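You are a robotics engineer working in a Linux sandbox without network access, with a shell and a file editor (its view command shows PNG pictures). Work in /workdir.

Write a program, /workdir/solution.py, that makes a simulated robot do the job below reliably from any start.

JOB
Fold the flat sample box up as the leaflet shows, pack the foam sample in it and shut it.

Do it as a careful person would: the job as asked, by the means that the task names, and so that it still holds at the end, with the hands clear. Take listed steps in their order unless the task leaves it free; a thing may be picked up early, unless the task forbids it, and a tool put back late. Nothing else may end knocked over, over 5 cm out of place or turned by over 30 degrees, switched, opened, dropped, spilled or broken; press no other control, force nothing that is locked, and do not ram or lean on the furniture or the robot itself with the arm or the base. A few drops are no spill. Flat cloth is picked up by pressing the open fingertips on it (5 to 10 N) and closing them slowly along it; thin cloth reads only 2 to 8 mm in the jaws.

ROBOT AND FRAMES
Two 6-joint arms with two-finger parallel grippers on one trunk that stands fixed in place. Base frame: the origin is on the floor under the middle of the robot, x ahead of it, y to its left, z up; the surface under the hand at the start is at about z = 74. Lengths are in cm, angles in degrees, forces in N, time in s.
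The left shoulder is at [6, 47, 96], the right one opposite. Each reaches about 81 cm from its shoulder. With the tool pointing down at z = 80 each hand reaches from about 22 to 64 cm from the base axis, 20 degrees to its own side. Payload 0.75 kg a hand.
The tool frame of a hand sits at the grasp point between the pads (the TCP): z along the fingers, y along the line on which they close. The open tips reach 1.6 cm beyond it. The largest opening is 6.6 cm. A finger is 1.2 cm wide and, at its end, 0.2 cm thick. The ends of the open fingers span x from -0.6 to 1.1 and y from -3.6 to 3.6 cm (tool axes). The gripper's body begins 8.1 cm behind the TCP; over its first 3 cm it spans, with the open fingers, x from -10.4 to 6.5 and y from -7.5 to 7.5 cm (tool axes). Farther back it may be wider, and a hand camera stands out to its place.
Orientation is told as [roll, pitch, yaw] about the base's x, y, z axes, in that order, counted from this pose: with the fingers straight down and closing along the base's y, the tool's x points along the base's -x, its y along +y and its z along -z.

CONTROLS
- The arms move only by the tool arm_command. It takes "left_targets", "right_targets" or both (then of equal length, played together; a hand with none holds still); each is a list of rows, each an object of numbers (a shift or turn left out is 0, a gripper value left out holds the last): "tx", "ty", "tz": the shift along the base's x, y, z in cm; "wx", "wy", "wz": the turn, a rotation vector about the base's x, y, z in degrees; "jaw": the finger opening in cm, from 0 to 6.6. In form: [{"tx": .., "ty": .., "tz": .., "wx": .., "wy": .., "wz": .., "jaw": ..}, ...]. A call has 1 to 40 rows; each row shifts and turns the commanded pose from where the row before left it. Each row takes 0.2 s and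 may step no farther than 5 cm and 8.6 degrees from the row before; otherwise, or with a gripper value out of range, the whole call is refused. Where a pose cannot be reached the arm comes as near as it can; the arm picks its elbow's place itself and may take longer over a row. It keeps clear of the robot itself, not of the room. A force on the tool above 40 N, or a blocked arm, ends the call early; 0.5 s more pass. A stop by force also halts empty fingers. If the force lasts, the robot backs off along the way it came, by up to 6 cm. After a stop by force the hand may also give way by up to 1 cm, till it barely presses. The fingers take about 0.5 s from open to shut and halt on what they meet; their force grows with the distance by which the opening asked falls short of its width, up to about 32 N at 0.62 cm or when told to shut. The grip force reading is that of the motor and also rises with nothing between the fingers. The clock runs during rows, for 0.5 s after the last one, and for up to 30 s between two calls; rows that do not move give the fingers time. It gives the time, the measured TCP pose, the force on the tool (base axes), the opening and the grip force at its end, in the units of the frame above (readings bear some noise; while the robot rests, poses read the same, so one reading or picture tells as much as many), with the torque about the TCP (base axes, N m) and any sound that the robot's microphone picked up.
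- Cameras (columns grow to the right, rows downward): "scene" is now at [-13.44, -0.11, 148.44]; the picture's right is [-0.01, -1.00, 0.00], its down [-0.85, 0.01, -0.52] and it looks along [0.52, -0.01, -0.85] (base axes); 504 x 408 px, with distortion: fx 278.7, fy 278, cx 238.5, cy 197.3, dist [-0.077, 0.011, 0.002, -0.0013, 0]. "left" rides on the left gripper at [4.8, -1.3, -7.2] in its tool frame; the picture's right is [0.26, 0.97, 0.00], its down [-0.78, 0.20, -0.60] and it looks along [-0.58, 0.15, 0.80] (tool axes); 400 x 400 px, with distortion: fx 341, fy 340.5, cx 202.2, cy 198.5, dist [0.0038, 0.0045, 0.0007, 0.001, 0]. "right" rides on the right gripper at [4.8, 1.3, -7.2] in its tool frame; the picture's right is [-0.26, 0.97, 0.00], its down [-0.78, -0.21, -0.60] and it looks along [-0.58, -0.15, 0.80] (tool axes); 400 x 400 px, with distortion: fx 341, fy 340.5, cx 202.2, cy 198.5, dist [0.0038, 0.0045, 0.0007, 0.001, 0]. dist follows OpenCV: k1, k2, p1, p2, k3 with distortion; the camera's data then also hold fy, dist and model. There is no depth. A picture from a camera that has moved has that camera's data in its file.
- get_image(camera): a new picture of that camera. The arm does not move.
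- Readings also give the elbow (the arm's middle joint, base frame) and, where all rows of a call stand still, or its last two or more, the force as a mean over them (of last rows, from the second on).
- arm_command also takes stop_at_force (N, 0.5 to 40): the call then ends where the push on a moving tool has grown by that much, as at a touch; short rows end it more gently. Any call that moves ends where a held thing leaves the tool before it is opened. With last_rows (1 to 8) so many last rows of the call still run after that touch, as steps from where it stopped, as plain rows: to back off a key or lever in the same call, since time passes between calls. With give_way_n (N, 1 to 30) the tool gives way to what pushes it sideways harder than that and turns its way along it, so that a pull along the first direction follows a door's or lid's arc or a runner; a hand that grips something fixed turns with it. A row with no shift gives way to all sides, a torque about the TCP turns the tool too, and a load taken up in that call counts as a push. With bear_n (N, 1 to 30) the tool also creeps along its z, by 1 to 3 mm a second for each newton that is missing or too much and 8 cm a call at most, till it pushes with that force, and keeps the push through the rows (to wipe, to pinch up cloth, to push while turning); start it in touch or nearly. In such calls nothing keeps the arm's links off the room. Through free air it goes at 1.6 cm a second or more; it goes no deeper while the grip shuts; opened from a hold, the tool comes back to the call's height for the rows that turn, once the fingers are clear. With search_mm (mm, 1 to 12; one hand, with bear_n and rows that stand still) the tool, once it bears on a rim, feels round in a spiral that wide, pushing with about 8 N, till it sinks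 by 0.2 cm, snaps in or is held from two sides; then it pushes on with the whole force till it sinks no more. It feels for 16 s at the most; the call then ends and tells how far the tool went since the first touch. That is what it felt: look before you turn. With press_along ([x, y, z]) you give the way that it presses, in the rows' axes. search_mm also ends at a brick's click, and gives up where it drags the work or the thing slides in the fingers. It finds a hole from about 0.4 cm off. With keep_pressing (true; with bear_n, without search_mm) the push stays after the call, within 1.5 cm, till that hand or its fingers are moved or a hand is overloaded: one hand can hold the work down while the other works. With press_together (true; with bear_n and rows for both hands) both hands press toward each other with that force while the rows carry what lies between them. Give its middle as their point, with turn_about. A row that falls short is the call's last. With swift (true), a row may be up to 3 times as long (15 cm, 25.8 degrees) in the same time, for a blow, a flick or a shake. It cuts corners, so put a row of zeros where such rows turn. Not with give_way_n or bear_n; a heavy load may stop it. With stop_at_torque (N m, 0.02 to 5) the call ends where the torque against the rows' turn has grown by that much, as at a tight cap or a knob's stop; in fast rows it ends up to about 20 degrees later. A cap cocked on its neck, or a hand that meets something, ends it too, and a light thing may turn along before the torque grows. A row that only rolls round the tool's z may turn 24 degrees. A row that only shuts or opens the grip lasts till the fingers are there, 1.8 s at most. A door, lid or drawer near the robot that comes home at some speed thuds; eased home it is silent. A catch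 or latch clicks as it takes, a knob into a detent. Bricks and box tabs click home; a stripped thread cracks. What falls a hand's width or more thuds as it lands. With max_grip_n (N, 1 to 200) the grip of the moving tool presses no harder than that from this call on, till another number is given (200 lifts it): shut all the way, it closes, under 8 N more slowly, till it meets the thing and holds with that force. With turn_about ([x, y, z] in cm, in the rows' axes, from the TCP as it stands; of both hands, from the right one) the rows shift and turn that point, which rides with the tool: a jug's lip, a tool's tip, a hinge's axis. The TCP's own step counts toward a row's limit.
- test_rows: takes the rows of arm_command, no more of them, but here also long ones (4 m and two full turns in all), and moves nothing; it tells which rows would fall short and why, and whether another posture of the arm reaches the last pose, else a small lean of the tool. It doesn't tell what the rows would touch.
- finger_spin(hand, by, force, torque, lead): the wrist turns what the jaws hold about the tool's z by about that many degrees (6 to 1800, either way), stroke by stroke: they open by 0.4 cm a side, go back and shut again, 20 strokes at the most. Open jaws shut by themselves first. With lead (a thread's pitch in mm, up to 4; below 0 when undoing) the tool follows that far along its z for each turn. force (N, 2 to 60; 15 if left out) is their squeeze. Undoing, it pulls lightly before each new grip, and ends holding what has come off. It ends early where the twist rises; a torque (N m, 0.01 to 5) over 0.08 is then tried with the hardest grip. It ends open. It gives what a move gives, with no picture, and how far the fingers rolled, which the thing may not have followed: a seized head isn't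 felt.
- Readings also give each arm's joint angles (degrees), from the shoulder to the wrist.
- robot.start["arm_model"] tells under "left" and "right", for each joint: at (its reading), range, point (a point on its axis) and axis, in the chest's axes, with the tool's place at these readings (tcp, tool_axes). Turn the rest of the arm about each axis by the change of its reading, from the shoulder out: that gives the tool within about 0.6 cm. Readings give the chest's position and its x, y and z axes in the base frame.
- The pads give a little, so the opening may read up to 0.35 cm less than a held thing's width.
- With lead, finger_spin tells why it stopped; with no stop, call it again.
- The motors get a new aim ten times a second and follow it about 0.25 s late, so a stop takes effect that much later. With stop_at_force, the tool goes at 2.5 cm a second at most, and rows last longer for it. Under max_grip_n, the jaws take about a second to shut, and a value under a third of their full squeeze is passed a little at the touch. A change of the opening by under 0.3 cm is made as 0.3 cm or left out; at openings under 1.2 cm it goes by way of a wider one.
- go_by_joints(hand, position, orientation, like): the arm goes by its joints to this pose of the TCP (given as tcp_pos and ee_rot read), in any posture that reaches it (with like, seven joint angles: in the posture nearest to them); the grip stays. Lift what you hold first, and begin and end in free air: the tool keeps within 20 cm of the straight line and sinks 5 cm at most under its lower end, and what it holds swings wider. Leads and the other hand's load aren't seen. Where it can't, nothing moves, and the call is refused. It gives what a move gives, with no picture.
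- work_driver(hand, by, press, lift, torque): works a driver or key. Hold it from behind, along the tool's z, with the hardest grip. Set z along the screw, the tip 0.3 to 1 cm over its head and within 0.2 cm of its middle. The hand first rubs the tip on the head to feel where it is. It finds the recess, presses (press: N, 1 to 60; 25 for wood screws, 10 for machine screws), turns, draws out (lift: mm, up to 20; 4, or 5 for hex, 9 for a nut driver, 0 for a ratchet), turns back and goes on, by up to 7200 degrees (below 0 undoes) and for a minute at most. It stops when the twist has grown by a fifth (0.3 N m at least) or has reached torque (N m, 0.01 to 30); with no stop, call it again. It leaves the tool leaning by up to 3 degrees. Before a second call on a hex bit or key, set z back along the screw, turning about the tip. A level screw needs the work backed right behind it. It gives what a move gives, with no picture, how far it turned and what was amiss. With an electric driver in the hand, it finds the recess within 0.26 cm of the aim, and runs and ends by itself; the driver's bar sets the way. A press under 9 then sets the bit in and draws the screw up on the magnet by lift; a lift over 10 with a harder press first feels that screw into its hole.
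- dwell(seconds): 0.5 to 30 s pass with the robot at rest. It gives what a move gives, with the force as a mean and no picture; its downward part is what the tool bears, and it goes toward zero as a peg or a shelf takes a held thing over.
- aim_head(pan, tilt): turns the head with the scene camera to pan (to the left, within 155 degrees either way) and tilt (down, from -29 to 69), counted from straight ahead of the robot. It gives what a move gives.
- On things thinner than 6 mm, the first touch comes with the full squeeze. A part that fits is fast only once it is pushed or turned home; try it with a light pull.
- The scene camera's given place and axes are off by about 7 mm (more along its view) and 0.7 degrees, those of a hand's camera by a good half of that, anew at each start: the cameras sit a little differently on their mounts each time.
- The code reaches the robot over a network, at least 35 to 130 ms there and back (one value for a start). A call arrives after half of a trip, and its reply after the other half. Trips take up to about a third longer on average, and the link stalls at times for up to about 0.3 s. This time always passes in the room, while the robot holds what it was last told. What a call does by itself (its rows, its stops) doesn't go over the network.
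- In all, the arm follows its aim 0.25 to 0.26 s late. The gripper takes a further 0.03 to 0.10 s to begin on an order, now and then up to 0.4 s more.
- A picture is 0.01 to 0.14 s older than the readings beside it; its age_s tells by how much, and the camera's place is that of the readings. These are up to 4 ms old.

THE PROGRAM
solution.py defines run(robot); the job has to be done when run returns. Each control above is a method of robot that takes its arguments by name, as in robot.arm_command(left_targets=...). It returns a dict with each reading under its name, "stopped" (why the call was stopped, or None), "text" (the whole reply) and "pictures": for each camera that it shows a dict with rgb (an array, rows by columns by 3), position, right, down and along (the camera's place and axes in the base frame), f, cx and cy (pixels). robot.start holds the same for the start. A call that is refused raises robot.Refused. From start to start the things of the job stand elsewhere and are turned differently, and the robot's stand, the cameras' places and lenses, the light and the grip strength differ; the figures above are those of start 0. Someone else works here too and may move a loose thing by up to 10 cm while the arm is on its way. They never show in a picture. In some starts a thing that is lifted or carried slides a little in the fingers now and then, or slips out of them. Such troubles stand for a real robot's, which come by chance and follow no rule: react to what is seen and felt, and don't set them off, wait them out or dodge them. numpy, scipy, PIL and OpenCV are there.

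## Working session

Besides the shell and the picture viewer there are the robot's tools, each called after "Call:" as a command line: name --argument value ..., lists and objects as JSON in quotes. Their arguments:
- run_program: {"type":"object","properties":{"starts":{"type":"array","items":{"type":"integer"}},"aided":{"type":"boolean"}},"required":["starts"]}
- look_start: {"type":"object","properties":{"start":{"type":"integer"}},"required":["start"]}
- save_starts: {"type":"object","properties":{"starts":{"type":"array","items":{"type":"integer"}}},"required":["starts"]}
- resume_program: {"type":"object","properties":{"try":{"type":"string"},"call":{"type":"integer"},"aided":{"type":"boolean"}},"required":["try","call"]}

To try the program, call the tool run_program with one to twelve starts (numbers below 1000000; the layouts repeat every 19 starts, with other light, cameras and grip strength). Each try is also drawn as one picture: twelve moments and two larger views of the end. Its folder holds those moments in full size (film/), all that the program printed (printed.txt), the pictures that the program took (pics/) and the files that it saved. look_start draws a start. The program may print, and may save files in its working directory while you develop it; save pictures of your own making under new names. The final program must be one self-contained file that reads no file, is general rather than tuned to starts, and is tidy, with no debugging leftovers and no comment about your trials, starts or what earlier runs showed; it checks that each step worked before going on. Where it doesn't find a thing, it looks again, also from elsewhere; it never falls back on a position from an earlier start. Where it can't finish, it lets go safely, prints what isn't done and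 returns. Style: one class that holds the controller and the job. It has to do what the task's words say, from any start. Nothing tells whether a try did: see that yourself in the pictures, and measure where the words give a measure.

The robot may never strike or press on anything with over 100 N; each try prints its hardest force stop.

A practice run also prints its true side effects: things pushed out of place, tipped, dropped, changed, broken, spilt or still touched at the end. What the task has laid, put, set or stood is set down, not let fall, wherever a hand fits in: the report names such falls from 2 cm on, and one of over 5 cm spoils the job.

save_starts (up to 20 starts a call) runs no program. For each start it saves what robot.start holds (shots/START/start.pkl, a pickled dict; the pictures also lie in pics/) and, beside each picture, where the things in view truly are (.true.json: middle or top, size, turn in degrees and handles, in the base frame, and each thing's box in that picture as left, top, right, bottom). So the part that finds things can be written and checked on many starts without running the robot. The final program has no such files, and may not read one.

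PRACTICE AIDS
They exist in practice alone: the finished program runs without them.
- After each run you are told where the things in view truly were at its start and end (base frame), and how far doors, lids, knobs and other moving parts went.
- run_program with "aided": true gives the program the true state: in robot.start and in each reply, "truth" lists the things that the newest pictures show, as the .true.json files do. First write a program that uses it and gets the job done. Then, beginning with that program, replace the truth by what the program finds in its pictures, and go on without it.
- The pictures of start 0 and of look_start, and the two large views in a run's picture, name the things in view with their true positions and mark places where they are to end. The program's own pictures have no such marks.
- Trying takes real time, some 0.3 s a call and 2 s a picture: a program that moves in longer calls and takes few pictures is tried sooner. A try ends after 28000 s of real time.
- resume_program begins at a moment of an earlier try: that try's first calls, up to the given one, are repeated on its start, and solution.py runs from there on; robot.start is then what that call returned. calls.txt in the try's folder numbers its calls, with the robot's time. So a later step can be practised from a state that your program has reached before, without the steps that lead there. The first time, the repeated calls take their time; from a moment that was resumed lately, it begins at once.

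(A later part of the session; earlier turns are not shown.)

View /tmp/a.png

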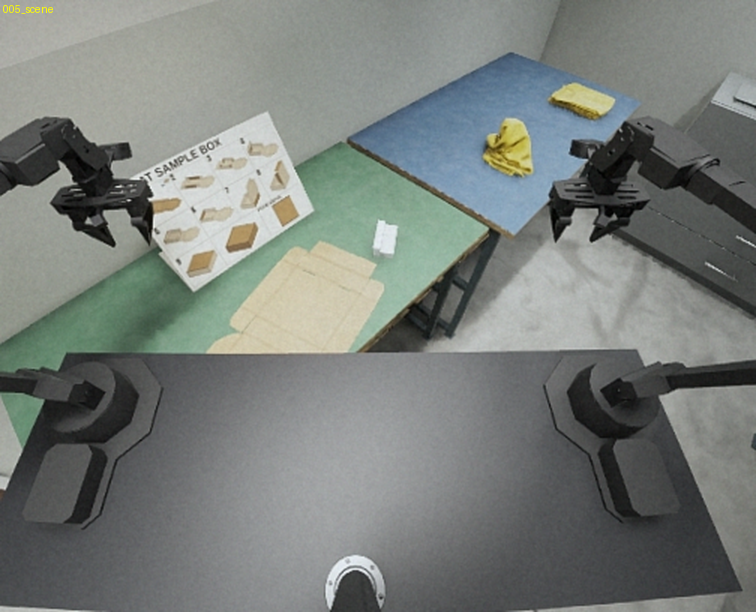

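```bash
cd /workdir; ls; wc -l src/*.py dev/*.py; cat src/a_head.py src/b_arm.py
```

```text
__pycache__
dev
mk.sh
o.sh
pics
runs
shots
solution.py
src
start0
v.sh
   185 src/a_head.py
   255 src/b_arm.py
   454 src/c_eye.py
   411 src/d_hand.py
   338 src/e_job.py
     4 src/z_run.py
     8 dev/an.py
    71 dev/ba.py
    64 dev/base.py
    33 dev/cal.py
    32 dev/fing.py
    53 dev/flat.py
    96 dev/harness.py
    26 dev/kin.py
    15 dev/lay.py
    12 dev/mont.py
    23 dev/off.py
    51 dev/pics.py
    50 dev/plan.py
    23 dev/track.py
    24 dev/util.py
    44 dev/y1.py
  2272 total
"""Folds the flat sample box as its leaflet shows, packs the foam sample in it and shuts it.

Lengths are in cm and angles in degrees. Poses are 4 x 4 matrices. The box's frame lies on the
table under the middle of its floor, with y toward the lid and x toward the far side wall.
"""
import itertools
import re

import cv2
import numpy as np
from scipy.ndimage import distance_transform_edt, map_coordinates
from scipy.optimize import least_squares
from scipy.spatial.transform import Rotation

HANDS = ('left', 'right')
SIGN = {'left': 1, 'right': -1}
OTHER = {'left': 'right', 'right': 'left'}
TABLE = 74.0
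OPEN = 6.6
CARD = 0.16

# The arms: play in each joint, and sag for each cm by which the hand's weight levers on it.
PLAY = np.array([0.16, 1.2, 0.4, 0.22, 0.22, 0.19])
SAG = np.array([0.0, 0.028, 0.013, 0.06, 0.017, 0.0])
# The middle of a fingertip's edge, and balls (x, y, z, radius) round the gripper's body, in tool axes.
TIP = np.array([0.3, 0.0, 1.6])
BODY = np.array([(0, -5.2, -9.6, 2.7), (0, -1.8, -9.6, 2.7), (0, 1.8, -9.6, 2.7), (0, 5.2, -9.6, 2.7),
                 (5.2, 0, -7.8, 2.2), (-7.8, 0, -11.5, 3.0), (-4, 0, -12.5, 2.5),
                 (0, 0, -13.5, 3.5), (0, 0, -17, 3.5), (0, 0, -20, 3.6)])
# The front edge and the top of the robot's own platform.
PLATFORM = (17.0, 83.5)
# The table's depth and width, the leaflet's width and height, and the foam's length, width and
# height with the height of its base and the width of its ridge.
TABLE_TOP = (61, 122)
LEAFLET = (42, 27)
FOAM = (11.0, 5.6, 3.4, 2.0, 1.8)
# The colours of the card, the table and all grey things under white light.
COLOURS = np.array([(1.14, 1, 0.755), (0.77, 1, 0.81), (1, 1, 1)])
# The points of a plan view of the table.
PLAN = np.dstack(np.meshgrid(np.arange(0, 100, 0.5), np.arange(-70, 85, 0.5), [TABLE], indexing='ij'))

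# The cut of the card. For each panel: its parent, a point on its crease, the direction in which
# it leads away from that crease, and its outline, all as the card lies flat.
PANELS = {
    'floor': (None, (0, 0), (0, 1), [(-9.62, -9.05), (9.62, -9.05), (9.62, 8.85), (-9.62, 8.85)]),
    'front': ('floor', (0, -9.05), (0, -1), [(-9.65, -14.3), (9.65, -14.3), (9.65, -9.05), (-9.65, -9.05)]),
    'top': ('front', (0, -14.3), (0, -1), [(-9.38, -14.8), (9.38, -14.8), (9.38, -14.3), (-9.38, -14.3)]),
    'inner': ('top', (0, -14.8), (0, -1), [(-9.07, -19.85), (9.07, -19.85), (9.38, -14.8), (-9.38, -14.8)]),
    'back': ('floor', (0, 8.85), (0, 1), [(-9.6, 8.85), (9.6, 8.85), (9.6, 14.0), (-9.6, 14.0)]),
    'lid': ('back', (0, 14.0), (0, 1), [(-9.25, 14.0), (9.25, 14.0), (9.25, 31.15), (-9.25, 31.15)]),
    'flap': ('lid', (0, 31.15), (0, 1), [(-8.85, 31.15), (8.85, 31.15), (7.65, 35.58), (-7.65, 35.58)]),
}
for _end, _s in (('far', 1), ('near', -1)):
    for _name, _parent, _at, _way, _outline in (
            ('side', 'floor', (9.62, 0), (1, 0), [(9.62, -8.85), (14.78, -8.85), (14.78, 8.62), (9.62, 8.62)]),
            ('front ear', f'{_end} side', (12, -8.85), (0, -1),
             [(9.81, -14.9), (13.62, -14.9), (14.64, -12.88), (14.64, -8.85), (9.81, -8.85)]),
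            ('back ear', f'{_end} side', (12, 8.62), (0, 1),
             [(9.81, 8.62), (14.64, 8.62), (14.64, 12.2), (13.64, 14.23), (9.81, 14.23)]),
            ('wing', 'lid', (9.25, 22), (1, 0), [(9.25, 14.42), (9.9, 14.5), (10.81, 14.95), (12.17, 16.41),
                                                 (13.74, 19.27), (13.74, 28.88), (9.25, 30.65)])):
        PANELS[f'{_end} {_name}'] = (_parent, (_s * _at[0], _at[1]), (_s * _way[0], _way[1]),
                                     [(_s * x, y) for x, y in _outline[::_s]])
NAMES = list(PANELS)
SIDES, WINGS = ('far side', 'near side'), ('far wing', 'near wing')
WIDTH = {'far side': 5.16, 'near side': 5.16, 'inner': 5.05}
# Where along the front wall the right hand works on it.
PINCH = 4.5
# Room (cm, or thirds of a joint's degrees) with which the box is left where it is, and beyond which more is no better.
ENOUGH, AMPLE = 2.0, 3.5


def unit(v):
    v = np.asarray(v, float)
    return v / np.linalg.norm(v, axis=-1, keepdims=True)


def pose(at=(0, 0, 0), turn=(0, 0, 0)):
    """The pose with this place and this rotation vector."""
    T = np.eye(4)
    T[:3, :3] = cv2.Rodrigues(np.radians(np.asarray(turn, float)))[0]
    T[:3, 3] = at
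    return T


def level(place):
    """The pose on the table at (x, y, yaw)."""
    return pose((*place[:2], TABLE), (0, 0, place[2]))


def place_of(T):
    return np.r_[T[:2, 3], np.degrees(np.arctan2(T[1, 0], T[0, 0]))]


def inverse(T):
    return np.linalg.inv(T)


def carry(T, points):
    return np.asarray(points, float) @ T[:3, :3].T + T[:3, 3]


def turn_of(R):
    return Rotation.from_matrix(R[..., :3, :3]).as_rotvec(degrees=True)


def spin(axis, angles):
    """Rotation matrices about the y (1) or z (2) axis."""
    c, s = np.cos(np.radians(angles)), np.sin(np.radians(angles))
    i, j = (axis + 1) % 3, (axis + 2) % 3
    R = np.zeros(np.shape(angles) + (3, 3))
    R[..., axis, axis] = 1
    R[..., i, i], R[..., j, j], R[..., i, j], R[..., j, i] = c, c, -s, s
    return R


def sin(a):
    return np.sin(np.radians(a))


def cos(a):
    return np.cos(np.radians(a))


def heading(a):
    """The direction at this angle in a crease's frame."""
    return np.array([cos(a), 0, sin(a)])


def within(frame, way):
    return [(frame @ T, jaw) for T, jaw in way]


def rectangle(length, width):
    return np.array([(-1, -1), (1, -1), (1, 1), (-1, 1)]) * (length, width) / 2


def climb(score, x, steps, levels):
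    """The best score near x and where it is, found along each axis in turn with ever shorter steps."""
    x = np.array(x, float)
    best = score(x)
    for moves in np.diag(steps) / 2.0 ** np.arange(levels)[:, None, None]:
        for _ in range(4):
            before = best
            for move in moves:
                for step in (move, -move):
                    start = best
                    while (value := score(x + step)) > best:
                        best, x = value, x + step
                    if best > start:
                        break
            if best == before:
                break
    return best, x


class Stuck(Exception):
    """A step could not be carried out."""


class BoxPacker:
    """The controller of the two arms, their eyes and the job."""

    def __init__(self, robot):
        self.robot = robot
        self.links, self.limits = {}, {}
        self.q, self.aim, self.slack, self.bias, self.goal, self.jaw = {}, {}, {}, {}, {}, {}
        # For the hands that bear on something: by how many degrees the shoulder is aimed too low.
        self.pressing = {}
        self.carrying = set()
        self.flip = dict.fromkeys(HANDS, 0)
        # Corrections: for each camera its turn and shift on its mount, for each arm its joints' offsets.
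        self.mount = {name: np.zeros(6) for name in HANDS + ('scene',)}
        self.offset = {h: np.zeros(6) for h in HANDS}
        self.sightings, self.backdrop, self.hues = [], {}, {}
        self.box = None
        self.fold = dict.fromkeys(NAMES, 0.0)
        self.table = self.leaflet = self.foam = None
        self.head, self.clicks, self.packed = None, 0, False
        self.reading = robot.start
        for h in HANDS:
            self.measure_arm(h, robot.start)
            self.restart_arm(h)
        self.cut_edges()

    # ------------------------------------------------------------------ kinematics

    def measure_arm(self, h, start):
        model, joints = start['arm_model'][h], [0, 1, 3, 4, 5, 6]
        points = np.array(model['point'])[joints]
        upper, fore, hand = np.diff([points[1], points[2], points[4], model['tcp']], axis=0)
        lean = np.degrees(np.arccos(unit(upper)[2])) - model['at'][1]
        self.links[h] = (points[1] + start['chest position'], *np.linalg.norm([upper, fore, hand], axis=1), lean)
        self.limits[h] = np.array(model['range'])[joints].T

    def chain(self, h, q):
        """The tool's poses, and the places of shoulder, elbow and wrist, at these joint angles."""
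        shoulder, upper, fore, hand, lean = self.links[h]
        q, s = np.asarray(q, float), -SIGN[h]
        pan = spin(2, s * q[..., 0])
        elbow = shoulder + upper * (pan @ spin(1, q[..., 1] + lean))[..., 2]
        forearm = pan @ spin(1, q[..., 1] + q[..., 2])
        wrist = elbow + fore * forearm[..., 2]
        T = np.zeros(q.shape[:-1] + (4, 4))
        T[..., :3, :3] = forearm @ spin(2, s * q[..., 3]) @ spin(1, q[..., 4]) @ spin(2, s * q[..., 5])
        T[..., :3, 3] = wrist + hand * T[..., :3, 2]
        T[..., 3, 3] = 1
        return T, shoulder, elbow, wrist

    def fk(self, h, q):
        return self.chain(h, q)[0]

    def ik(self, h, T):
        """Joint angles for these poses, elbow up and wrist bent down; an arm too short is stretched."""
        shoulder, upper, fore, hand, lean = self.links[h]
        T, s = np.asarray(T), -SIGN[h]
        w = T[..., :3, 3] - hand * T[..., :3, 2] - shoulder
        pan = np.degrees(np.arctan2(w[..., 1], w[..., 0]))
        bend = np.degrees(np.arccos(np.clip(((w * w).sum(-1) - upper ** 2 - fore ** 2) / (2 * upper * fore), -1, 1)))
        lift = np.degrees(np.arctan2(np.hypot(w[..., 0], w[..., 1]), w[..., 2])
                          - np.arctan2(fore * sin(bend), upper + fore * cos(bend)))
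        W = np.swapaxes(spin(2, pan) @ spin(1, lift + bend), -1, -2) @ T[..., :3, :3]
        wrist = np.degrees([s * np.arctan2(W[..., 1, 2], W[..., 0, 2]), np.arccos(np.clip(W[..., 2, 2], -1, 1)),
                            s * np.arctan2(W[..., 2, 1], -W[..., 2, 0])])
        return np.stack([s * pan, lift - lean, bend + lean, *wrist], -1)

    def leeway(self, h, q):
        """How many degrees a run of joint angles keeps from the limits, a stretched arm and a straight wrist."""
        q = np.atleast_2d(q)
        low, high = self.limits[h] + self.offset[h]
        room = min((q - low).min(), (high - q).min(), q[:, 2].min() - 28, q[:, 4].min() - 12)
        return -90 if len(q) > 1 and np.abs(np.diff(q, axis=0)).max() > 120 else room

    def tool(self, h):
        """Where the tool truly is."""
        return self.fk(h, self.q[h] + self.offset[h])

    def sag(self, h, q):
        T, shoulder, elbow, wrist = self.chain(h, q)
        across = spin(2, -SIGN[h] * q[0])[:, 1]
        forearm = unit(wrist - elbow)
        axes = [across, across, across, -SIGN[h] * forearm, unit(np.cross(forearm, T[:3, 2])), across]
        weight = carry(T, (0, 0, -11))
        levers = np.cross(axes, weight - np.array([shoulder, shoulder, elbow, wrist, wrist, wrist]))
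        return -SAG * levers[:, 2]

    # ------------------------------------------------------------------ motion

    def read_joints(self, h):
        r = self.reading
        T = pose(r[f'{h}_tcp_pos'])
        T[:3, :3] = Rotation.from_euler('xyz', r[f'{h}_ee_rot'], degrees=True).as_matrix() * [-1, 1, -1]
        T[:3, :3] = np.array(r['chest axes']) @ T[:3, :3]
        T[:3, 3] = np.array(r['chest axes']) @ T[:3, 3]
        coarse = np.array(r[f'{h}_joint angles'])[[0, 1, 3, 4, 5, 6]]
        return coarse + np.clip(self.ik(h, T) - coarse, -0.05, 0.05)

    def restart_arm(self, h):
        """Takes up an arm's state from its readings alone."""
        self.q[h] = self.read_joints(h)
        self.aim[h] = self.q[h] - self.sag(h, self.q[h])
        self.slack[h], self.bias[h] = np.zeros(6), np.zeros(6)
        self.goal[h] = self.q[h] + self.offset[h]
        self.jaw[h] = min(OPEN, max(0.0, self.reading[f'{h}_opening']))

    def rows_for(self, h, steps):
        """For each step the rows that bring the joints there in spite of their play and sag, and how far they go."""
        rows, at, went = [], self.q[h].copy(), np.zeros(6)
        for goal, jaw in steps:
            change = goal - self.offset[h] - at
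            moves = np.abs(change) > 0.06
            went = np.where(moves, np.where(went * change > 0, went, 0) + change, went)
            at = np.where(moves, at + change, at)
            self.slack[h] = np.where(moves, PLAY * np.sign(change), self.slack[h])
            if self.pressing.get(h):
                self.slack[h][1] = PLAY[1]
            aim = at + self.slack[h] - self.sag(h, at) - self.bias[h]
            aim[1] += self.pressing.get(h, 0)
            old, new = self.fk(h, [self.aim[h], aim])
            step = np.r_[new[:3, 3] - old[:3, 3], turn_of(new[:3, :3] @ old[:3, :3].T)]
            parts = int(max(np.linalg.norm(step[:3]) / 4.95, np.linalg.norm(step[3:]) / 8.5)) + 1
            row = dict(zip(('tx', 'ty', 'tz', 'wx', 'wy', 'wz'), map(float, step / parts)))
            if jaw != self.jaw[h]:
                row['jaw'] = float(jaw)
            rows.append([row] * parts)
            self.aim[h], self.goal[h], self.jaw[h] = aim, goal, jaw
        return rows, went

    def play(self, h, steps, **options):
        """Plays a list of (joint angles, jaw), and learns from where the joints end."""
        done = 0
        while done < len(steps):
            groups, went = self.rows_for(h, steps[done:done + 32])
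            rows, owners = sum(groups, []), np.repeat(done + np.arange(len(groups)), [len(g) for g in groups])
            done += len(groups)
            for i in range(0, len(rows), 40):
                try:
                    reply = self.robot.arm_command(**{f'{h}_targets': rows[i:i + 40]}, **options)
                except self.robot.Refused as refusal:
                    self.restart_arm(h)
                    raise Stuck(f'a move was refused: {refusal}') from None
                self.note(reply, h if i + 40 >= len(rows) else None, went)
                trouble = reply['stopped'] or ('short by' in reply['text'] and 'out of reach')
                if not trouble:
                    continue
                jaw = self.jaw[h]
                self.restart_arm(h)
                if 'left the tool' not in trouble or h in self.carrying:
                    self.jaw[h] = jaw
                    raise Stuck(f'a move ended early: {trouble}')
                # Jaws that only brushed or squashed something: the move goes on.
                done = owners[i + int(re.search(r'stopped in row (\d+)', reply['text'])[1]) - 1]
                self.jaw[h] = None
                break

    def note(self, reading, moved=None, went=0):
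        self.reading = reading
        self.clicks += ' '.join(re.findall('heard: (.*)', reading['text'])).count('click')
        for h in HANDS:
            self.q[h] = self.read_joints(h)
            if h == moved or h not in self.pressing:
                behind = self.aim[h] + self.sag(h, self.q[h]) + self.bias[h] - self.q[h]
                sliding = (np.abs(went) > 0.4) & (h == moved)
                self.slack[h] = np.where(sliding, self.slack[h], np.clip(behind, -PLAY, PLAY))
                if h == moved and h not in self.pressing:
                    self.bias[h] = np.clip(self.bias[h] + self.slack[h] - behind, -1.2, 1.2)

    def dwell(self, seconds):
        self.note(self.robot.dwell(seconds=seconds))

    def line(self, h, way, step, start=None):
        """The steps along straight lines through the (pose, jaw) of this way."""
        T, jaw = start or (self.fk(h, self.goal[h]), self.jaw[h])
        poses, jaws = [], []
        for U, opening in way:
            shift, turn = U[:3, 3] - T[:3, 3], turn_of(U[:3, :3] @ T[:3, :3].T)
            count = int(max(np.linalg.norm(shift) / step, np.linalg.norm(turn) / 6)) + 1
            for f in np.arange(1, count + 1) / count:
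                poses.append(pose(T[:3, 3] + f * shift, f * turn) @ pose(turn=turn_of(T)))
                jaws.append(opening if f == 1 else jaw + f * (opening - jaw))
            T, jaw = U, opening
        return list(zip(self.ik(h, poses), jaws))

    def move(self, h, way, step=1.5, **options):
        """Moves a hand along a way: a list of (pose, jaw)."""
        self.play(h, self.line(h, way, step), **options)

    def miss(self, h):
        """By how much the fingertips fall short of where they were sent."""
        return carry(self.fk(h, self.goal[h]), TIP) - carry(self.tool(h), TIP)

    def settle(self, h, within=0.13):
        for _ in range(3):
            if np.linalg.norm(self.miss(h)) > within:
                self.play(h, [(self.goal[h], self.jaw[h])])

    # ------------------------------------------------------------------ keeping clear

    def balls(self, h, q, jaw):
        """Centres and radii of balls that cover the fingers (the first eight), the gripper and the arm."""
        T, shoulder, elbow, wrist = self.chain(h, np.atleast_2d(q))
        fingers = [(TIP[0], s * (jaw / 2 + 0.1 + 0.17 * d), TIP[2] - d, 0.4 + 0.26 * d)
                   for d in (0.5, 2, 4, 6.5) for s in (1, -1)]
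        local = np.r_[fingers, BODY]
        hand = local[:, :3] @ np.swapaxes(T[:, :3, :3], 1, 2) + T[:, None, :3, 3]
        arm = [wrist + f * (elbow - wrist) for f in (0.17, 0.35, 0.55, 0.78, 1)] + [(elbow + shoulder) / 2]
        return np.concatenate([hand, np.stack(arm, 1)], 1), np.r_[local[:, 3], [3.8] * len(arm)]

    def room(self, h, q, jaw=OPEN, other=None, transit=False):
        """The least gap to the furniture and the other arm; in transit also to the box and the foam."""
        centres, radii = self.balls(h, q, jaw)
        x, z = centres[..., 0], centres[..., 2]
        gaps = [np.hypot(np.maximum(x - PLATFORM[0], 0), np.maximum(z - PLATFORM[1], 0)) - radii,
                (z - TABLE - radii)[:, 0 if transit else 8:]]
        gaps.append(self.leaflet_gap(centres) - radii)
        if not transit:
            gaps.append(self.on_table(centres[:, :2][z[:, :2] < TABLE + 0.8]) + 1)
        if other is not False:
            theirs, sizes = self.balls(OTHER[h], self.goal[OTHER[h]] if other is None else other, OPEN)
            gaps.append(np.linalg.norm(centres[:, :, None] - theirs[:, None], axis=-1) - radii[:, None] - sizes)
        if transit and self.box is not None:
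            things = self.standing_points()
            gaps.append(np.linalg.norm(centres[:, :18, None] - things, axis=-1) - radii[:18, None])
        return min(g.min(initial=99) for g in gaps)

    def leaflet_gap(self, points):
        """How far these points are from the leaflet, which leans back on its stand."""
        if self.leaflet is None:
            return np.full(np.shape(points)[:-1], 99.0)
        u, v, w = np.moveaxis(carry(inverse(self.leaflet), points), -1, 0)
        beyond = np.array([w * sin(15) - u * cos(15), np.abs(v) - LEAFLET[0] / 2, w - LEAFLET[1]])
        return np.linalg.norm(np.maximum(beyond, 0), axis=0) + np.minimum(beyond.max(0), 0)

    def standing_points(self):
        points = self.edge_points(self.box, self.fold)[0][::2]
        points = points[points[:, 2] > TABLE + 1]
        if self.foam is not None:
            top = list(itertools.product(np.linspace(-5.5, 5.5, 6), (-2.8, 0, 2.8), [3.4]))
            points = np.r_[points, carry(self.foam, top)]
        return points

    def sweep(self, points):
        """Joint angles along straight lines in joint space, in steps that fit a row."""
        steps = []
            count = int(np.linalg.norm((b - a) * [2.2, 2.2, 1.5, 1, 1.1, 1]) / 7) + 1
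            steps += list(a + (b - a) * (np.arange(1, count + 1) / count)[:, None])
        return np.array(steps)

    def home(self, h):
        """Joint angles with the hand drawn back to its own side, out of the scene camera's view of the box."""
        return self.ik(h, pose((31, SIGN[h] * 40, 104), (0, 180, 0)))

    def route(self, h, q):
        """A way through free air to these joint angles, over the top or by way of home if need be."""
        def raised(p, by):
            T = self.fk(h, p)
            T[:3, 3] += by * unit([0, 0, 1] - T[:3, 2])
            return self.ik(h, T)

        start = self.goal[h]
        need = min(2.0, self.room(h, start, self.jaw[h], transit=True), self.room(h, q, self.jaw[h], transit=True))
        vias = [[]] + [[raised(start, by), raised(q, by)] for by in (4, 9, 16)]
        vias += [[raised(start, by), self.home(h), raised(q, by)] for by in (5, 12)]
        best = None
        for via in vias:
            steps = self.sweep([start, *via, q])
            gap = min(self.room(h, steps, self.jaw[h], transit=True),
                      self.leeway(h, via) + 8 if via else 99)
            if gap > need - 0.3:
                return steps
            if best is None or gap > best[0]:
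                best = gap, steps
        if best[0] < min(0, need - 1):
            raise Stuck(f'the {h} hand finds no free way')
        return best[1]

    def travel(self, h, q, jaw=None):
        self.play(h, [(p, self.jaw[h] if jaw is None else jaw) for p in self.route(h, q)])
```

```bash
cd /workdir; cat src/d_hand.py
```

```text
    # ------------------------------------------------------------------ ways: lists of (pose, jaw) in the box's frame

    def crease(self, name, along, folds=None):
        """A frame on this panel's crease: x leads on from its parent, z is the way it folds."""
        parent, at, way, _ = PANELS[name]
        at = (at[0], along) if way[0] else (along, at[1])
        T = pose((*at, CARD / 2), (0, 0, np.degrees(np.arctan2(way[1], way[0]))))
        return self.panel_poses(np.eye(4), {**self.fold, **(folds or {})})[parent] @ T

    @staticmethod
    def stance(at, point, across, jaw=OPEN, finger=0):
        """(pose, jaw) with the tool pointing this way and its jaws closing along across.

        With finger 0 the spot midway between the fingertips is at the given place; with 1 or -1
        the inner edge of the fingertip on that side of across.
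        """
        y = unit(across)
        z = unit(point - y * (y @ point))
        T = np.eye(4)
        T[:3, :3] = np.transpose([np.cross(y, z), y, z])
        T[:3, 3] = np.asarray(at, float) - T[:3, :3] @ (TIP + [0, finger * jaw / 2, 0])
        return T, jaw

    def chisel(self, u, z, tilt=5, lean=0, jaw=OPEN):
        """In a crease's frame: the outer finger's tip at (u, z), its face sloping outward by tilt."""
        point = (-sin(tilt) * cos(lean), -sin(lean), -cos(tilt) * cos(lean))
        return self.stance((u, 0, z + 0.48 * abs(sin(lean))), point, (cos(tilt), 0, -sin(tilt)), jaw, 1)

    def holding_way(self, h, at, height=CARD, lean=32):
        """Both fingertips come down on this spot, with the tool leaning to its own side."""
        point = (0, -SIGN[h] * sin(lean), -cos(lean))
        return [self.stance((*at, height + 0.48 * sin(lean) + z), point, (1, 0, 0)) for z in (max(8 - height, 4), 1, 0)]

    def pinching_way(self, h, wall, along, heights=(8, 2.3), jaw=4):
        """The jaws come down astride a standing wall."""
        if wall == 'front':
            return [self.stance((along, -8.8, z), (0, 0, -1), (0, -1, 0), jaw) for z in heights]
        x = PANELS[wall][1][0] * (1 + 0.24 * cos(self.fold[wall]))
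        return [self.stance((x, along, z), (0, -SIGN[h] * sin(20), -cos(20)), (1, 0, 0), jaw) for z in heights]

    def prying_way(self, name, along, bite=0.9):
        """A fingertip comes down beside a flat panel's edge, bears on it, takes it up in an arc and leaves it."""
        length, table = WIDTH[name], -CARD / 2
        spots = [(length + 0.8, z) for z in (7, 0.6, table)] + [(length - bite, table)]
        spots += [((length - bite) * cos(a), table + length * sin(a)) for a in (8, 16, 24, 32, 40)]
        return within(self.crease(name, along), [self.chisel(*p) for p in spots + [(length + 0.8, spots[-1][1])]])

    def sweeping_way(self, h, name, along, angles):
        """The outer finger's face takes a side by its edge through these angles, then its tip pushes it over."""
        length, lean, way = WIDTH[name], 20 * SIGN[h] * PANELS[name][2][0], []
        for a in angles:
            if a <= 90:
                u, z = length * cos(a) - sin(5) - 0.3 * cos(a), max(length * sin(a) - 1.1, 0.1)
            else:
                u, z = (length - 1.1) * cos(a) + CARD / 2, (length - 1.1) * sin(a) - cos(a) * CARD / 2
            way.append(self.chisel(u, z, 5 * np.clip((130 - a) / 40, 0, 1), lean * np.clip((a - 30) / 60, 0, 1)))
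        return within(self.crease(name, along), way)

    def rolling_way(self, name, angles, jaw=0, depth=1.7, folds=None):
        """The jaws straddle the end of an ear or a wing and go round its crease with it."""
        parent, at, way, outline = PANELS[name]
        along = 29.3 if 'wing' in name else np.sign(at[0]) * 14.64
        inward = np.mean(outline, 0) - ((at[0], along) if way[0] else (along, at[1]))
        down = np.sign(way[0] * inward[1] - way[1] * inward[0])
        frame = self.crease(name, along, folds if 'wing' in name else {parent: 88})
        grip, _ = self.stance((3.5, down * depth, 0), (0, down, 0), (0, 0, 1))
        return [(frame @ pose(turn=(0, -a, 0)) @ grip, jaw) for a in angles]

    @staticmethod
    def inner_spot(front, inner, reach):
        """In the front crease's frame: a spot on the outer face of the inner wall, at these folds."""
        return (5.25 * heading(front) + 0.5 * heading(front + 0.3 * inner) + reach * heading(front + inner)
                + CARD / 2 * heading(front + inner - 90))[::2]

    def lifting_way(self):
        """A finger slips under the inner wall, which stands ajar, lifts the front wall by it and draws back."""
        spots = [(12, 5), (11.8, 0.65), (9.6, 0.65)]
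        spots += [self.inner_spot(*folds, 3.7) for folds in ((0, 18), (10, 28), (20, 36), (35, 44), (50, 50),
                                                             (65, 55), (80, 60), (50, 45))]
        return within(self.crease('front', PINCH), [self.chisel(*p, 50) for p in spots + [(12, 8)]])

    def tucking_way(self):
        """One finger backs the front wall while the other takes the inner wall over its top and down inside."""
        def stance(spot, tilt, jaw):
            return self.chisel(*(spot + jaw * heading(-tilt)[::2]), tilt, 0, jaw)

        way = [stance(self.inner_spot(front, inner, 4.6), 55, 6.4)
               for front, inner in ((35, 20), (43, 21), (62, 23), (80, 26), (87, 36), (89, 50), (88, 62))]
        for front, inner, reach, spare in ((85, 74, 4.5, 0), (83, 88, 4.4, 0), (81, 72, 4.4, 0.3), (82, 86, 4.1, 0.3),
                                           (83, 98, 3.9, 0.3), (84, 110, 3.8, 0.3), (86, 125, 3.8, 0.3),
                                           (87, 140, 3.6, 0.3), (88, 155, 3.5, 0.3)):
            spot = self.inner_spot(front, inner, reach)
            u, z = spot - 3.5 * heading(front)[::2] - (CARD / 2, 0)
            T, jaw = stance(spot, max(0, np.degrees(np.arctan2(z, -u))), np.hypot(u, max(z, 0)))
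            way.append((T, min(OPEN, jaw + spare)))
        return within(self.crease('front', PINCH), way) + self.pinching_way('right', 'front', PINCH, [2.4], 0.9)

    def latching_way(self, y=-8.5):
        """One fingertip of the left hand comes down on the top of the doubled wall, near its end."""
        point, across = np.array([sin(4), -sin(24), -cos(24)]), (cos(4), 0, sin(4))
        return [self.stance((-7.5, y, z), point, across, 3.5, 1) for z in (9, 6.6, 5.5)]

    def flap_way(self, states, jaw=0, reach=1.5):
        """The jaws on the lid's flap, for each of these folds of (back wall, lid, flap)."""
        return within(self.crease('back', 0), [
            self.stance(5.15 * heading(back) + 17.15 * heading(back + lid) + reach * heading(back + lid + flap),
                        -heading(back + lid + flap), heading(back + lid + flap - 90), jaw) for back, lid, flap in states])

    def raising_way(self):
        """A finger waits at the flap's end and goes under it; the jaws grip it and take the lid up and back."""
        way = within(self.crease('back', 0), [self.chisel(u, z, 50) for u, z in ((28, 5), (28, 0.65), (23.5, 0.65))])
        return way + self.flap_way([(5, 3, 32)], 3) + self.flap_way(
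            [(5, 3, 32), (30, 10, 10), (60, 10, 5), (80, 8, 2), (92, 3, 0), (75, 3, 2), (55, 3, 5)])

    def pushing_way(self, states):
        """The fingertips on the lid's outer face, for each of these (back wall, lid, reach along it, gap to it)."""
        way = []
        for back, lid, reach, gap in states:
            spot = 5.15 * heading(back) + reach * heading(back + lid) + gap * heading(back + lid - 90)
            lean = np.interp(back + lid, (20, 40, 80, 120), (50, 55, 55, 45))
            way.append(self.stance(spot + 0.3 * heading(150 - lean), -heading(90 - lean), (0, 1, 0), 3))
        return within(self.crease('back', 0), way)

    def closing_way(self, back, lid):
        """The left hand catches the lid from beneath, stands it up and tilts it over the tray."""
        states = [(back, lid, 21, 0), (back, lid, 19.3, 3), (back, lid, 15.8, 1.8)]
        states += [s for s in ((35, 0, 15.5, 0), (50, 0, 15.3, 0), (70, 0, 13.8, 0), (80, 0, 8.8, 0), (90, 10, 8, 0),
                               (90, 30, 8, 0)) if s[0] + s[1] > back + lid + 5]
        return self.pushing_way(states + [(90, 45, 8, 0), (90, 58, 8, 0), (90, 64, 10, 0), (90, 67, 11, 0)])

    def nudging_way(self, spots):
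        """The right hand's fingertips at these (y, z) by the front wall, to push the flap in over it."""
        return [self.stance((0, y, z), (0, sin(45), -cos(45)), (1, 0, 0)) for y, z in spots]

    def foam_way(self, heights, jaw=OPEN):
        """In the foam's frame: the jaws across its width."""
        return [self.stance((0, 0, z), (0, 0, -1), (0, 1, 0), jaw) for z in heights]

    # ------------------------------------------------------------------ handling

    def placed(self, h, way, frame=None):
        """A way as one in the room, with the hand's fingers swapped if so chosen."""
        swap = pose((2 * TIP[0], 0, 0), (0, 0, 180)) if self.flip[h] else np.eye(4)
        return [((self.box if frame is None else frame) @ T @ swap, jaw) for T, jaw in way]

    def joints(self, h, way, frame=None):
        return self.ik(h, [T for T, _ in self.placed(h, way, frame)])

    def merit(self, h, way, frame=None, then=(), other=None):
        """How much room this way leaves, to itself and then to the other hand's ways; the fingers' better order is chosen."""
        merits = [-np.inf]
        for self.flip[h] in (0, 1):
            q = self.joints(h, way, frame)
            merit = self.leeway(h, q) / 3
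            if merit > max(merits):
                merit = min(merit, self.room(h, q, max(jaw for _, jaw in way), other))
            for theirs in then:
                if merit > max(merits):
                    merit = min(merit, self.merit(OTHER[h], theirs, frame, other=q[-1]))
            merits.append(merit)
        self.flip[h] = int(np.argmax(merits[1:]))
        return max(merits)

    def approach(self, h, way, frame=None, then=()):
        """Travels to the start of a way."""
        if self.merit(h, way, frame, then) < 0:
            raise Stuck(f'the {h} hand has no room')
        self.travel(h, self.joints(h, way[:1], frame)[0], way[0][1])

    def go(self, h, way, step=1.5, frame=None, **options):
        self.move(h, self.placed(h, way, frame), step, **options)

    def look(self, free=None, hand=None):
        """Looks where the box is and how the free folds (name: range) stand."""
        for _ in range(2):
            views = [self.snap(camera) for camera in ('scene', hand) if camera]
            good, bad = self.track(views, free or {})
            if good > 60 and bad < 0.35 * good:
                return views[0]
        raise Stuck('the box does not look as it should')

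    def check_place(self):
        """Looks again, with a hand about to touch the box, whether it still lies where it did."""
        before = place_of(self.box)
        self.look()
        if np.abs((place_of(self.box) - before) / (2, 2, 6)).max() > 1:
            raise Stuck('the box has moved')

    def hold(self, h, way, then=(), push=1.4):
        """Holds the box down along a holding way."""
        self.approach(h, way, then=then)
        self.check_place()
        self.go(h, way[:2], 2.5)
        self.settle(h)
        self.pressing[h] = 0
        self.go(h, way[2:3], 0.6)
        self.pressing[h] = push
        self.play(h, [(self.goal[h], OPEN)])

    def pinch(self, h, way, then=()):
        """Takes hold of a wall along a pinching way."""
        self.approach(h, way, then=then)
        self.check_place()
        self.go(h, way[:2])
        self.settle(h)
        self.go(h, [(way[1][0], 0)])

    def lift_off(self, h, by=7):
        """Lets go and draws the hand straight up."""
        self.pressing.pop(h, None)
        T, jaw = self.fk(h, self.goal[h]), max(self.jaw[h], 3)
        self.move(h, [(T, jaw), (pose((0, 0, by)) @ T, jaw)], 2.5, max_grip_n=200)

    def go_home(self, *hands):
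        for h in hands or HANDS:
            if np.abs(self.goal[h] - self.home(h)).max() > 5:
                self.travel(h, self.home(h))

    def pry(self, h, name, along, enough):
        """Lifts a panel that lies on the table by pressing a fingertip on its edge, until it stays ajar."""
        for bite, aside in itertools.islice(itertools.cycle(zip((0.9, 0.75, 1.1), (0, 1.2, -1.2))), 9):
            if self.fold[name] >= enough:
                break
            way = self.prying_way(name, along + aside, bite)
            self.go(h, way[1:2])
            self.settle(h)
            self.pressing[h] = 0.4
            self.go(h, way[2:4], 0.5)
            del self.pressing[h]
            self.go(h, way[4:-1], 0.19)
            self.go(h, way[-1:])
            self.fold[name] = 8
            self.look({name: (0, 40)}, h)
        if self.fold[name] < enough:
            raise Stuck(f'the {name} wall does not come up')

    def roll(self, h, name, over, seconds):
        """Bends an ear or a wing over so far that it springs back to stand square."""
        start = self.fold[name]
        clear = self.rolling_way(name, [start], 3.5, -7 if 'wing' in name else -3)
        self.approach(h, clear + self.rolling_way(name, np.linspace(start, over, 8)))
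        self.go(h, self.rolling_way(name, [start], 3.5))
        self.settle(h)
        self.go(h, self.rolling_way(name, [start]))
        self.go(h, self.rolling_way(name, np.linspace(start, over, 16)))
        self.dwell(seconds)
        self.fold[name] = 0.55 * over
        self.go(h, self.rolling_way(name, np.linspace(over, 90, 7)) + self.rolling_way(name, [90], 2.7)
                + self.rolling_way(name, [90], 2.7, -7 if 'wing' in name else -3))

    # ------------------------------------------------------------------ making room

    def rate(self, place, tasks, shape):
        """How much room the box's shape and these tasks (hand, way, the other hand's ways) have at this place."""
        box = level(place)
        points = carry(box, shape)
        raised = points[:, 2] > TABLE + 4
        worst = min(self.leaflet_gap(points).min() + 1, (points[raised, 0] - PLATFORM[0]).min(initial=99) + 1,
                    self.on_table(carry(box, np.c_[PANELS['floor'][3], [0] * 4])).min(), AMPLE)
        for h, way, then in tasks:
            worst = min(worst, self.merit(h, way, box, then, other=False))
        return worst

    def best_place(self, tasks, seeds, turning=True):
        """The place near one of these seeds that suits the tasks best, for how far off it is; and its rating."""
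        here, shape = place_of(self.box), self.edge_points(np.eye(4), self.fold)[0][::3]
        free = 3 if turning else 2

        def score(x):
            place = np.r_[x, here[free:]]
            return self.rate(place, tasks, shape) - 0.015 * np.linalg.norm((place - here) * (1, 1, 0.4))

        seed = max((np.array(seed, float)[:free] for seed in seeds), key=score)
        value, x = climb(score, seed, (2.5, 5, 8)[:free], 3)
        return np.r_[x, here[free:]], value

    def arrange(self, options):
        """Brings the box where one of these options (key: tasks) has room, clears the foam away and gives its key."""
        for _ in range(5):
            here, shape = place_of(self.box), self.edge_points(np.eye(4), self.fold)[0][::3]
            ratings = {key: self.rate(here, tasks, shape) for key, tasks in options.items()}
            key, place = max(ratings, key=ratings.get), here
            if ratings[key] < ENOUGH:
                turning = bool(self.standing_walls())
                seeds = [here, *itertools.product((30, 34, 38), (2, 10), (-3, 12, 30) if turning else here[2:])]
                starts = {k: max((self.rate(seed, tasks, shape), i) for i, seed in enumerate(seeds))
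                          for k, tasks in options.items()}
                found = {k: self.best_place(options[k], [seeds[starts[k][1]]], turning)
                         for k in sorted(starts, key=starts.get)[-3:]}
                best = max(found, key=lambda k: found[k][1])
                if found[best][1] > ratings[key] + 0.4:
                    key, place = best, found[best][0]
            if self.foam is not None and self.foam_gap(self.foam, self.zone(place, options[key])) < 1:
                self.park_foam(np.r_[self.zone(place, options[key]), self.later_zone()])
            elif place is not here:
                self.drag(place)
            elif ratings[key] > 0.3:
                return key
            else:
                break
        raise Stuck('there is no room to work')

    def standing_walls(self):
        return [wall for wall in ('far side', 'near side', 'front') if self.fold[wall] > 72]

    def drag(self, place):
        """Slides the box to or toward this place: by a wall that stands, or else by pressing on it."""
        here, back = place_of(self.box), inverse(self.box)
        grips = [(h, self.pinching_way(h, wall, along)) for h in HANDS for wall in self.standing_walls()
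                 for along in (0, 4 * SIGN[h]) if wall != 'front' or h == 'right']
        grips = grips or [(h, self.holding_way(h, (0, y))) for h in HANDS for y in (7, 0)]
        for share in (1, 0.7, 0.4):
            stations = [back @ level(here + f * share * (place - here)) for f in (0.25, 0.5, 0.75, 1)]
            ways = [(h, way + [(B @ way[-1][0], 0 if len(way) == 2 else OPEN) for B in stations]
                     + within(stations[-1], way[:1])) for h, way in grips]
            merits = [self.merit(h, way) for h, way in ways]
            if max(merits) > 1.5:
                break
        h, way = ways[int(np.argmax(merits))]
        (self.pinch if self.standing_walls() else self.hold)(h, way)
        self.go(h, way[-5:-1], 1)
        self.box = self.box @ stations[-1]
        self.lift_off(h)
        self.go_home()
        self.take_stock()

    def zone(self, place, tasks):
        """Discs (x, y, radius) that the box sweeps on its way to this place and the hands in these tasks."""
        here, shape = place_of(self.box), self.edge_points(np.eye(4), self.fold)[0][::3]
        discs = [np.c_[carry(level(here + f * (place - here)), shape)[:, :2], np.zeros(len(shape))]
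                 for f in np.linspace(0, 1, 7)]
        for h, way, then in tasks:
            for hand, each in [(h, way)] + [(OTHER[h], theirs) for theirs in then]:
                self.merit(hand, each, level(place), other=False)
                centres, radii = self.balls(hand, self.joints(hand, each, level(place)), OPEN)
                radii = np.broadcast_to(radii, centres.shape[:2])
                low = centres[..., 2] - radii < TABLE + FOAM[2] + 1
                discs.append(np.c_[centres[low][:, :2], radii[low]])
        return np.concatenate(discs)

    @staticmethod
    def foam_gap(foam, discs):
        local = (discs[:, :2] - foam[:2, 3]) @ foam[:2, :2]
        return (np.linalg.norm(np.maximum(np.abs(local) - np.divide(FOAM[:2], 2), 0), axis=1) - discs[:, 2]).min()

    def later_zone(self):
        """The zone that the front wall will take up where it is best folded."""
        tasks = self.front_tasks()
        return self.zone(self.best_place(tasks, [(36, 3, -3), (36, 10, 15)])[0], tasks)

    def park_foam(self, zone):
        """Sets the foam down where it is out of this zone."""
        corners, spots = np.c_[rectangle(FOAM[0], FOAM[1] + 3), [0] * 4], []
        for place in itertools.product(range(26, 66, 3), range(-50, 20, 3), range(0, 360, 45)):
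            foam = level(place)
            room = min(self.on_table(carry(foam, corners)).min() + 2, self.leaflet_gap(carry(foam, corners)).min())
            if room > 2:
                spots.append((min(room, self.foam_gap(foam, zone), 4) - 0.02 * np.linalg.norm(foam[:3] - self.foam[:3]), place))
        self.carry_foam([level(place) for room, place in sorted(spots, reverse=True) if room > 0.5], 0)

    def carry_foam(self, targets, floor):
        """Picks the foam up and sets it down, at this height, at the first of these poses that a hand can reach."""
        down = self.foam_way((8, 0.6))
        for target, h in itertools.product(targets, HANDS[::-1]):
            shift = inverse(self.foam) @ target @ pose((0, 0, floor))
            if self.merit(h, down + within(shift, down), self.foam) > 2:
                break
        else:
            raise Stuck('no hand can carry the foam')
        self.travel(h, self.joints(h, down[:1], self.foam)[0], OPEN)
        seen = self.fit_foam(self.snap(h), self.foam) if self.foam_stayed() else None
        if seen is None:
            raise Stuck('the foam is not where it was')
        self.foam = seen @ pose(turn=(0, 0, 180 * ((inverse(self.foam) @ seen)[0, 0] < 0)))
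        self.go(h, self.foam_way([4.2]), frame=self.foam)
        self.settle(h)
        self.go(h, down[1:], 1, self.foam)
        self.go(h, self.foam_way([0.6], 0), frame=self.foam, max_grip_n=4)
        self.dwell(1.5)
        if self.reading[f'{h}_opening'] < 2.5:
            raise Stuck('the jaws missed the foam')
        start, self.foam = self.foam, None
        self.carrying.add(h)
        height = 0.6 + self.clearance(start, target)
        self.go(h, self.foam_way([height], 0), frame=start)
        change = self.joints(h, self.foam_way([height]), target)[0] - self.goal[h]
        turn = SIGN[h] * (change[5] - change[0])
        for f in np.linspace(0, 1, 4)[1:]:
            there = level(place_of(start) + f * np.r_[(target - start)[:2, 3], turn])
            self.go(h, self.foam_way([height], 0), 2.5, there)
        self.go(h, self.foam_way([0.6 + floor], 0), frame=target)
        self.settle(h)
        self.carrying.clear()
        self.go(h, self.foam_way([0.6 + floor]), frame=target, max_grip_n=200)
        self.go(h, self.foam_way([9]), frame=target)
        self.foam = target
        self.go_home()
        self.take_stock()

    def clearance(self, start, target):
        """How high the foam has to be lifted to pass over the box between these poses."""
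        points = self.edge_points(self.box, self.fold)[0]
        path = np.linspace(start[:2, 3], target[:2, 3], 20)
        near = np.linalg.norm(points[:, None, :2] - path, axis=-1).min(1) < 8
        return points[near, 2].max(initial=TABLE) - TABLE + 1.5

    def foam_stayed(self):
        """Looks whether the foam is still there; a hand that hides it leaves the answer to its own camera."""
        seen = self.find_foam(self.snap('scene'))
        return seen is None or np.linalg.norm((seen - self.foam)[:3, 3]) < 2
```

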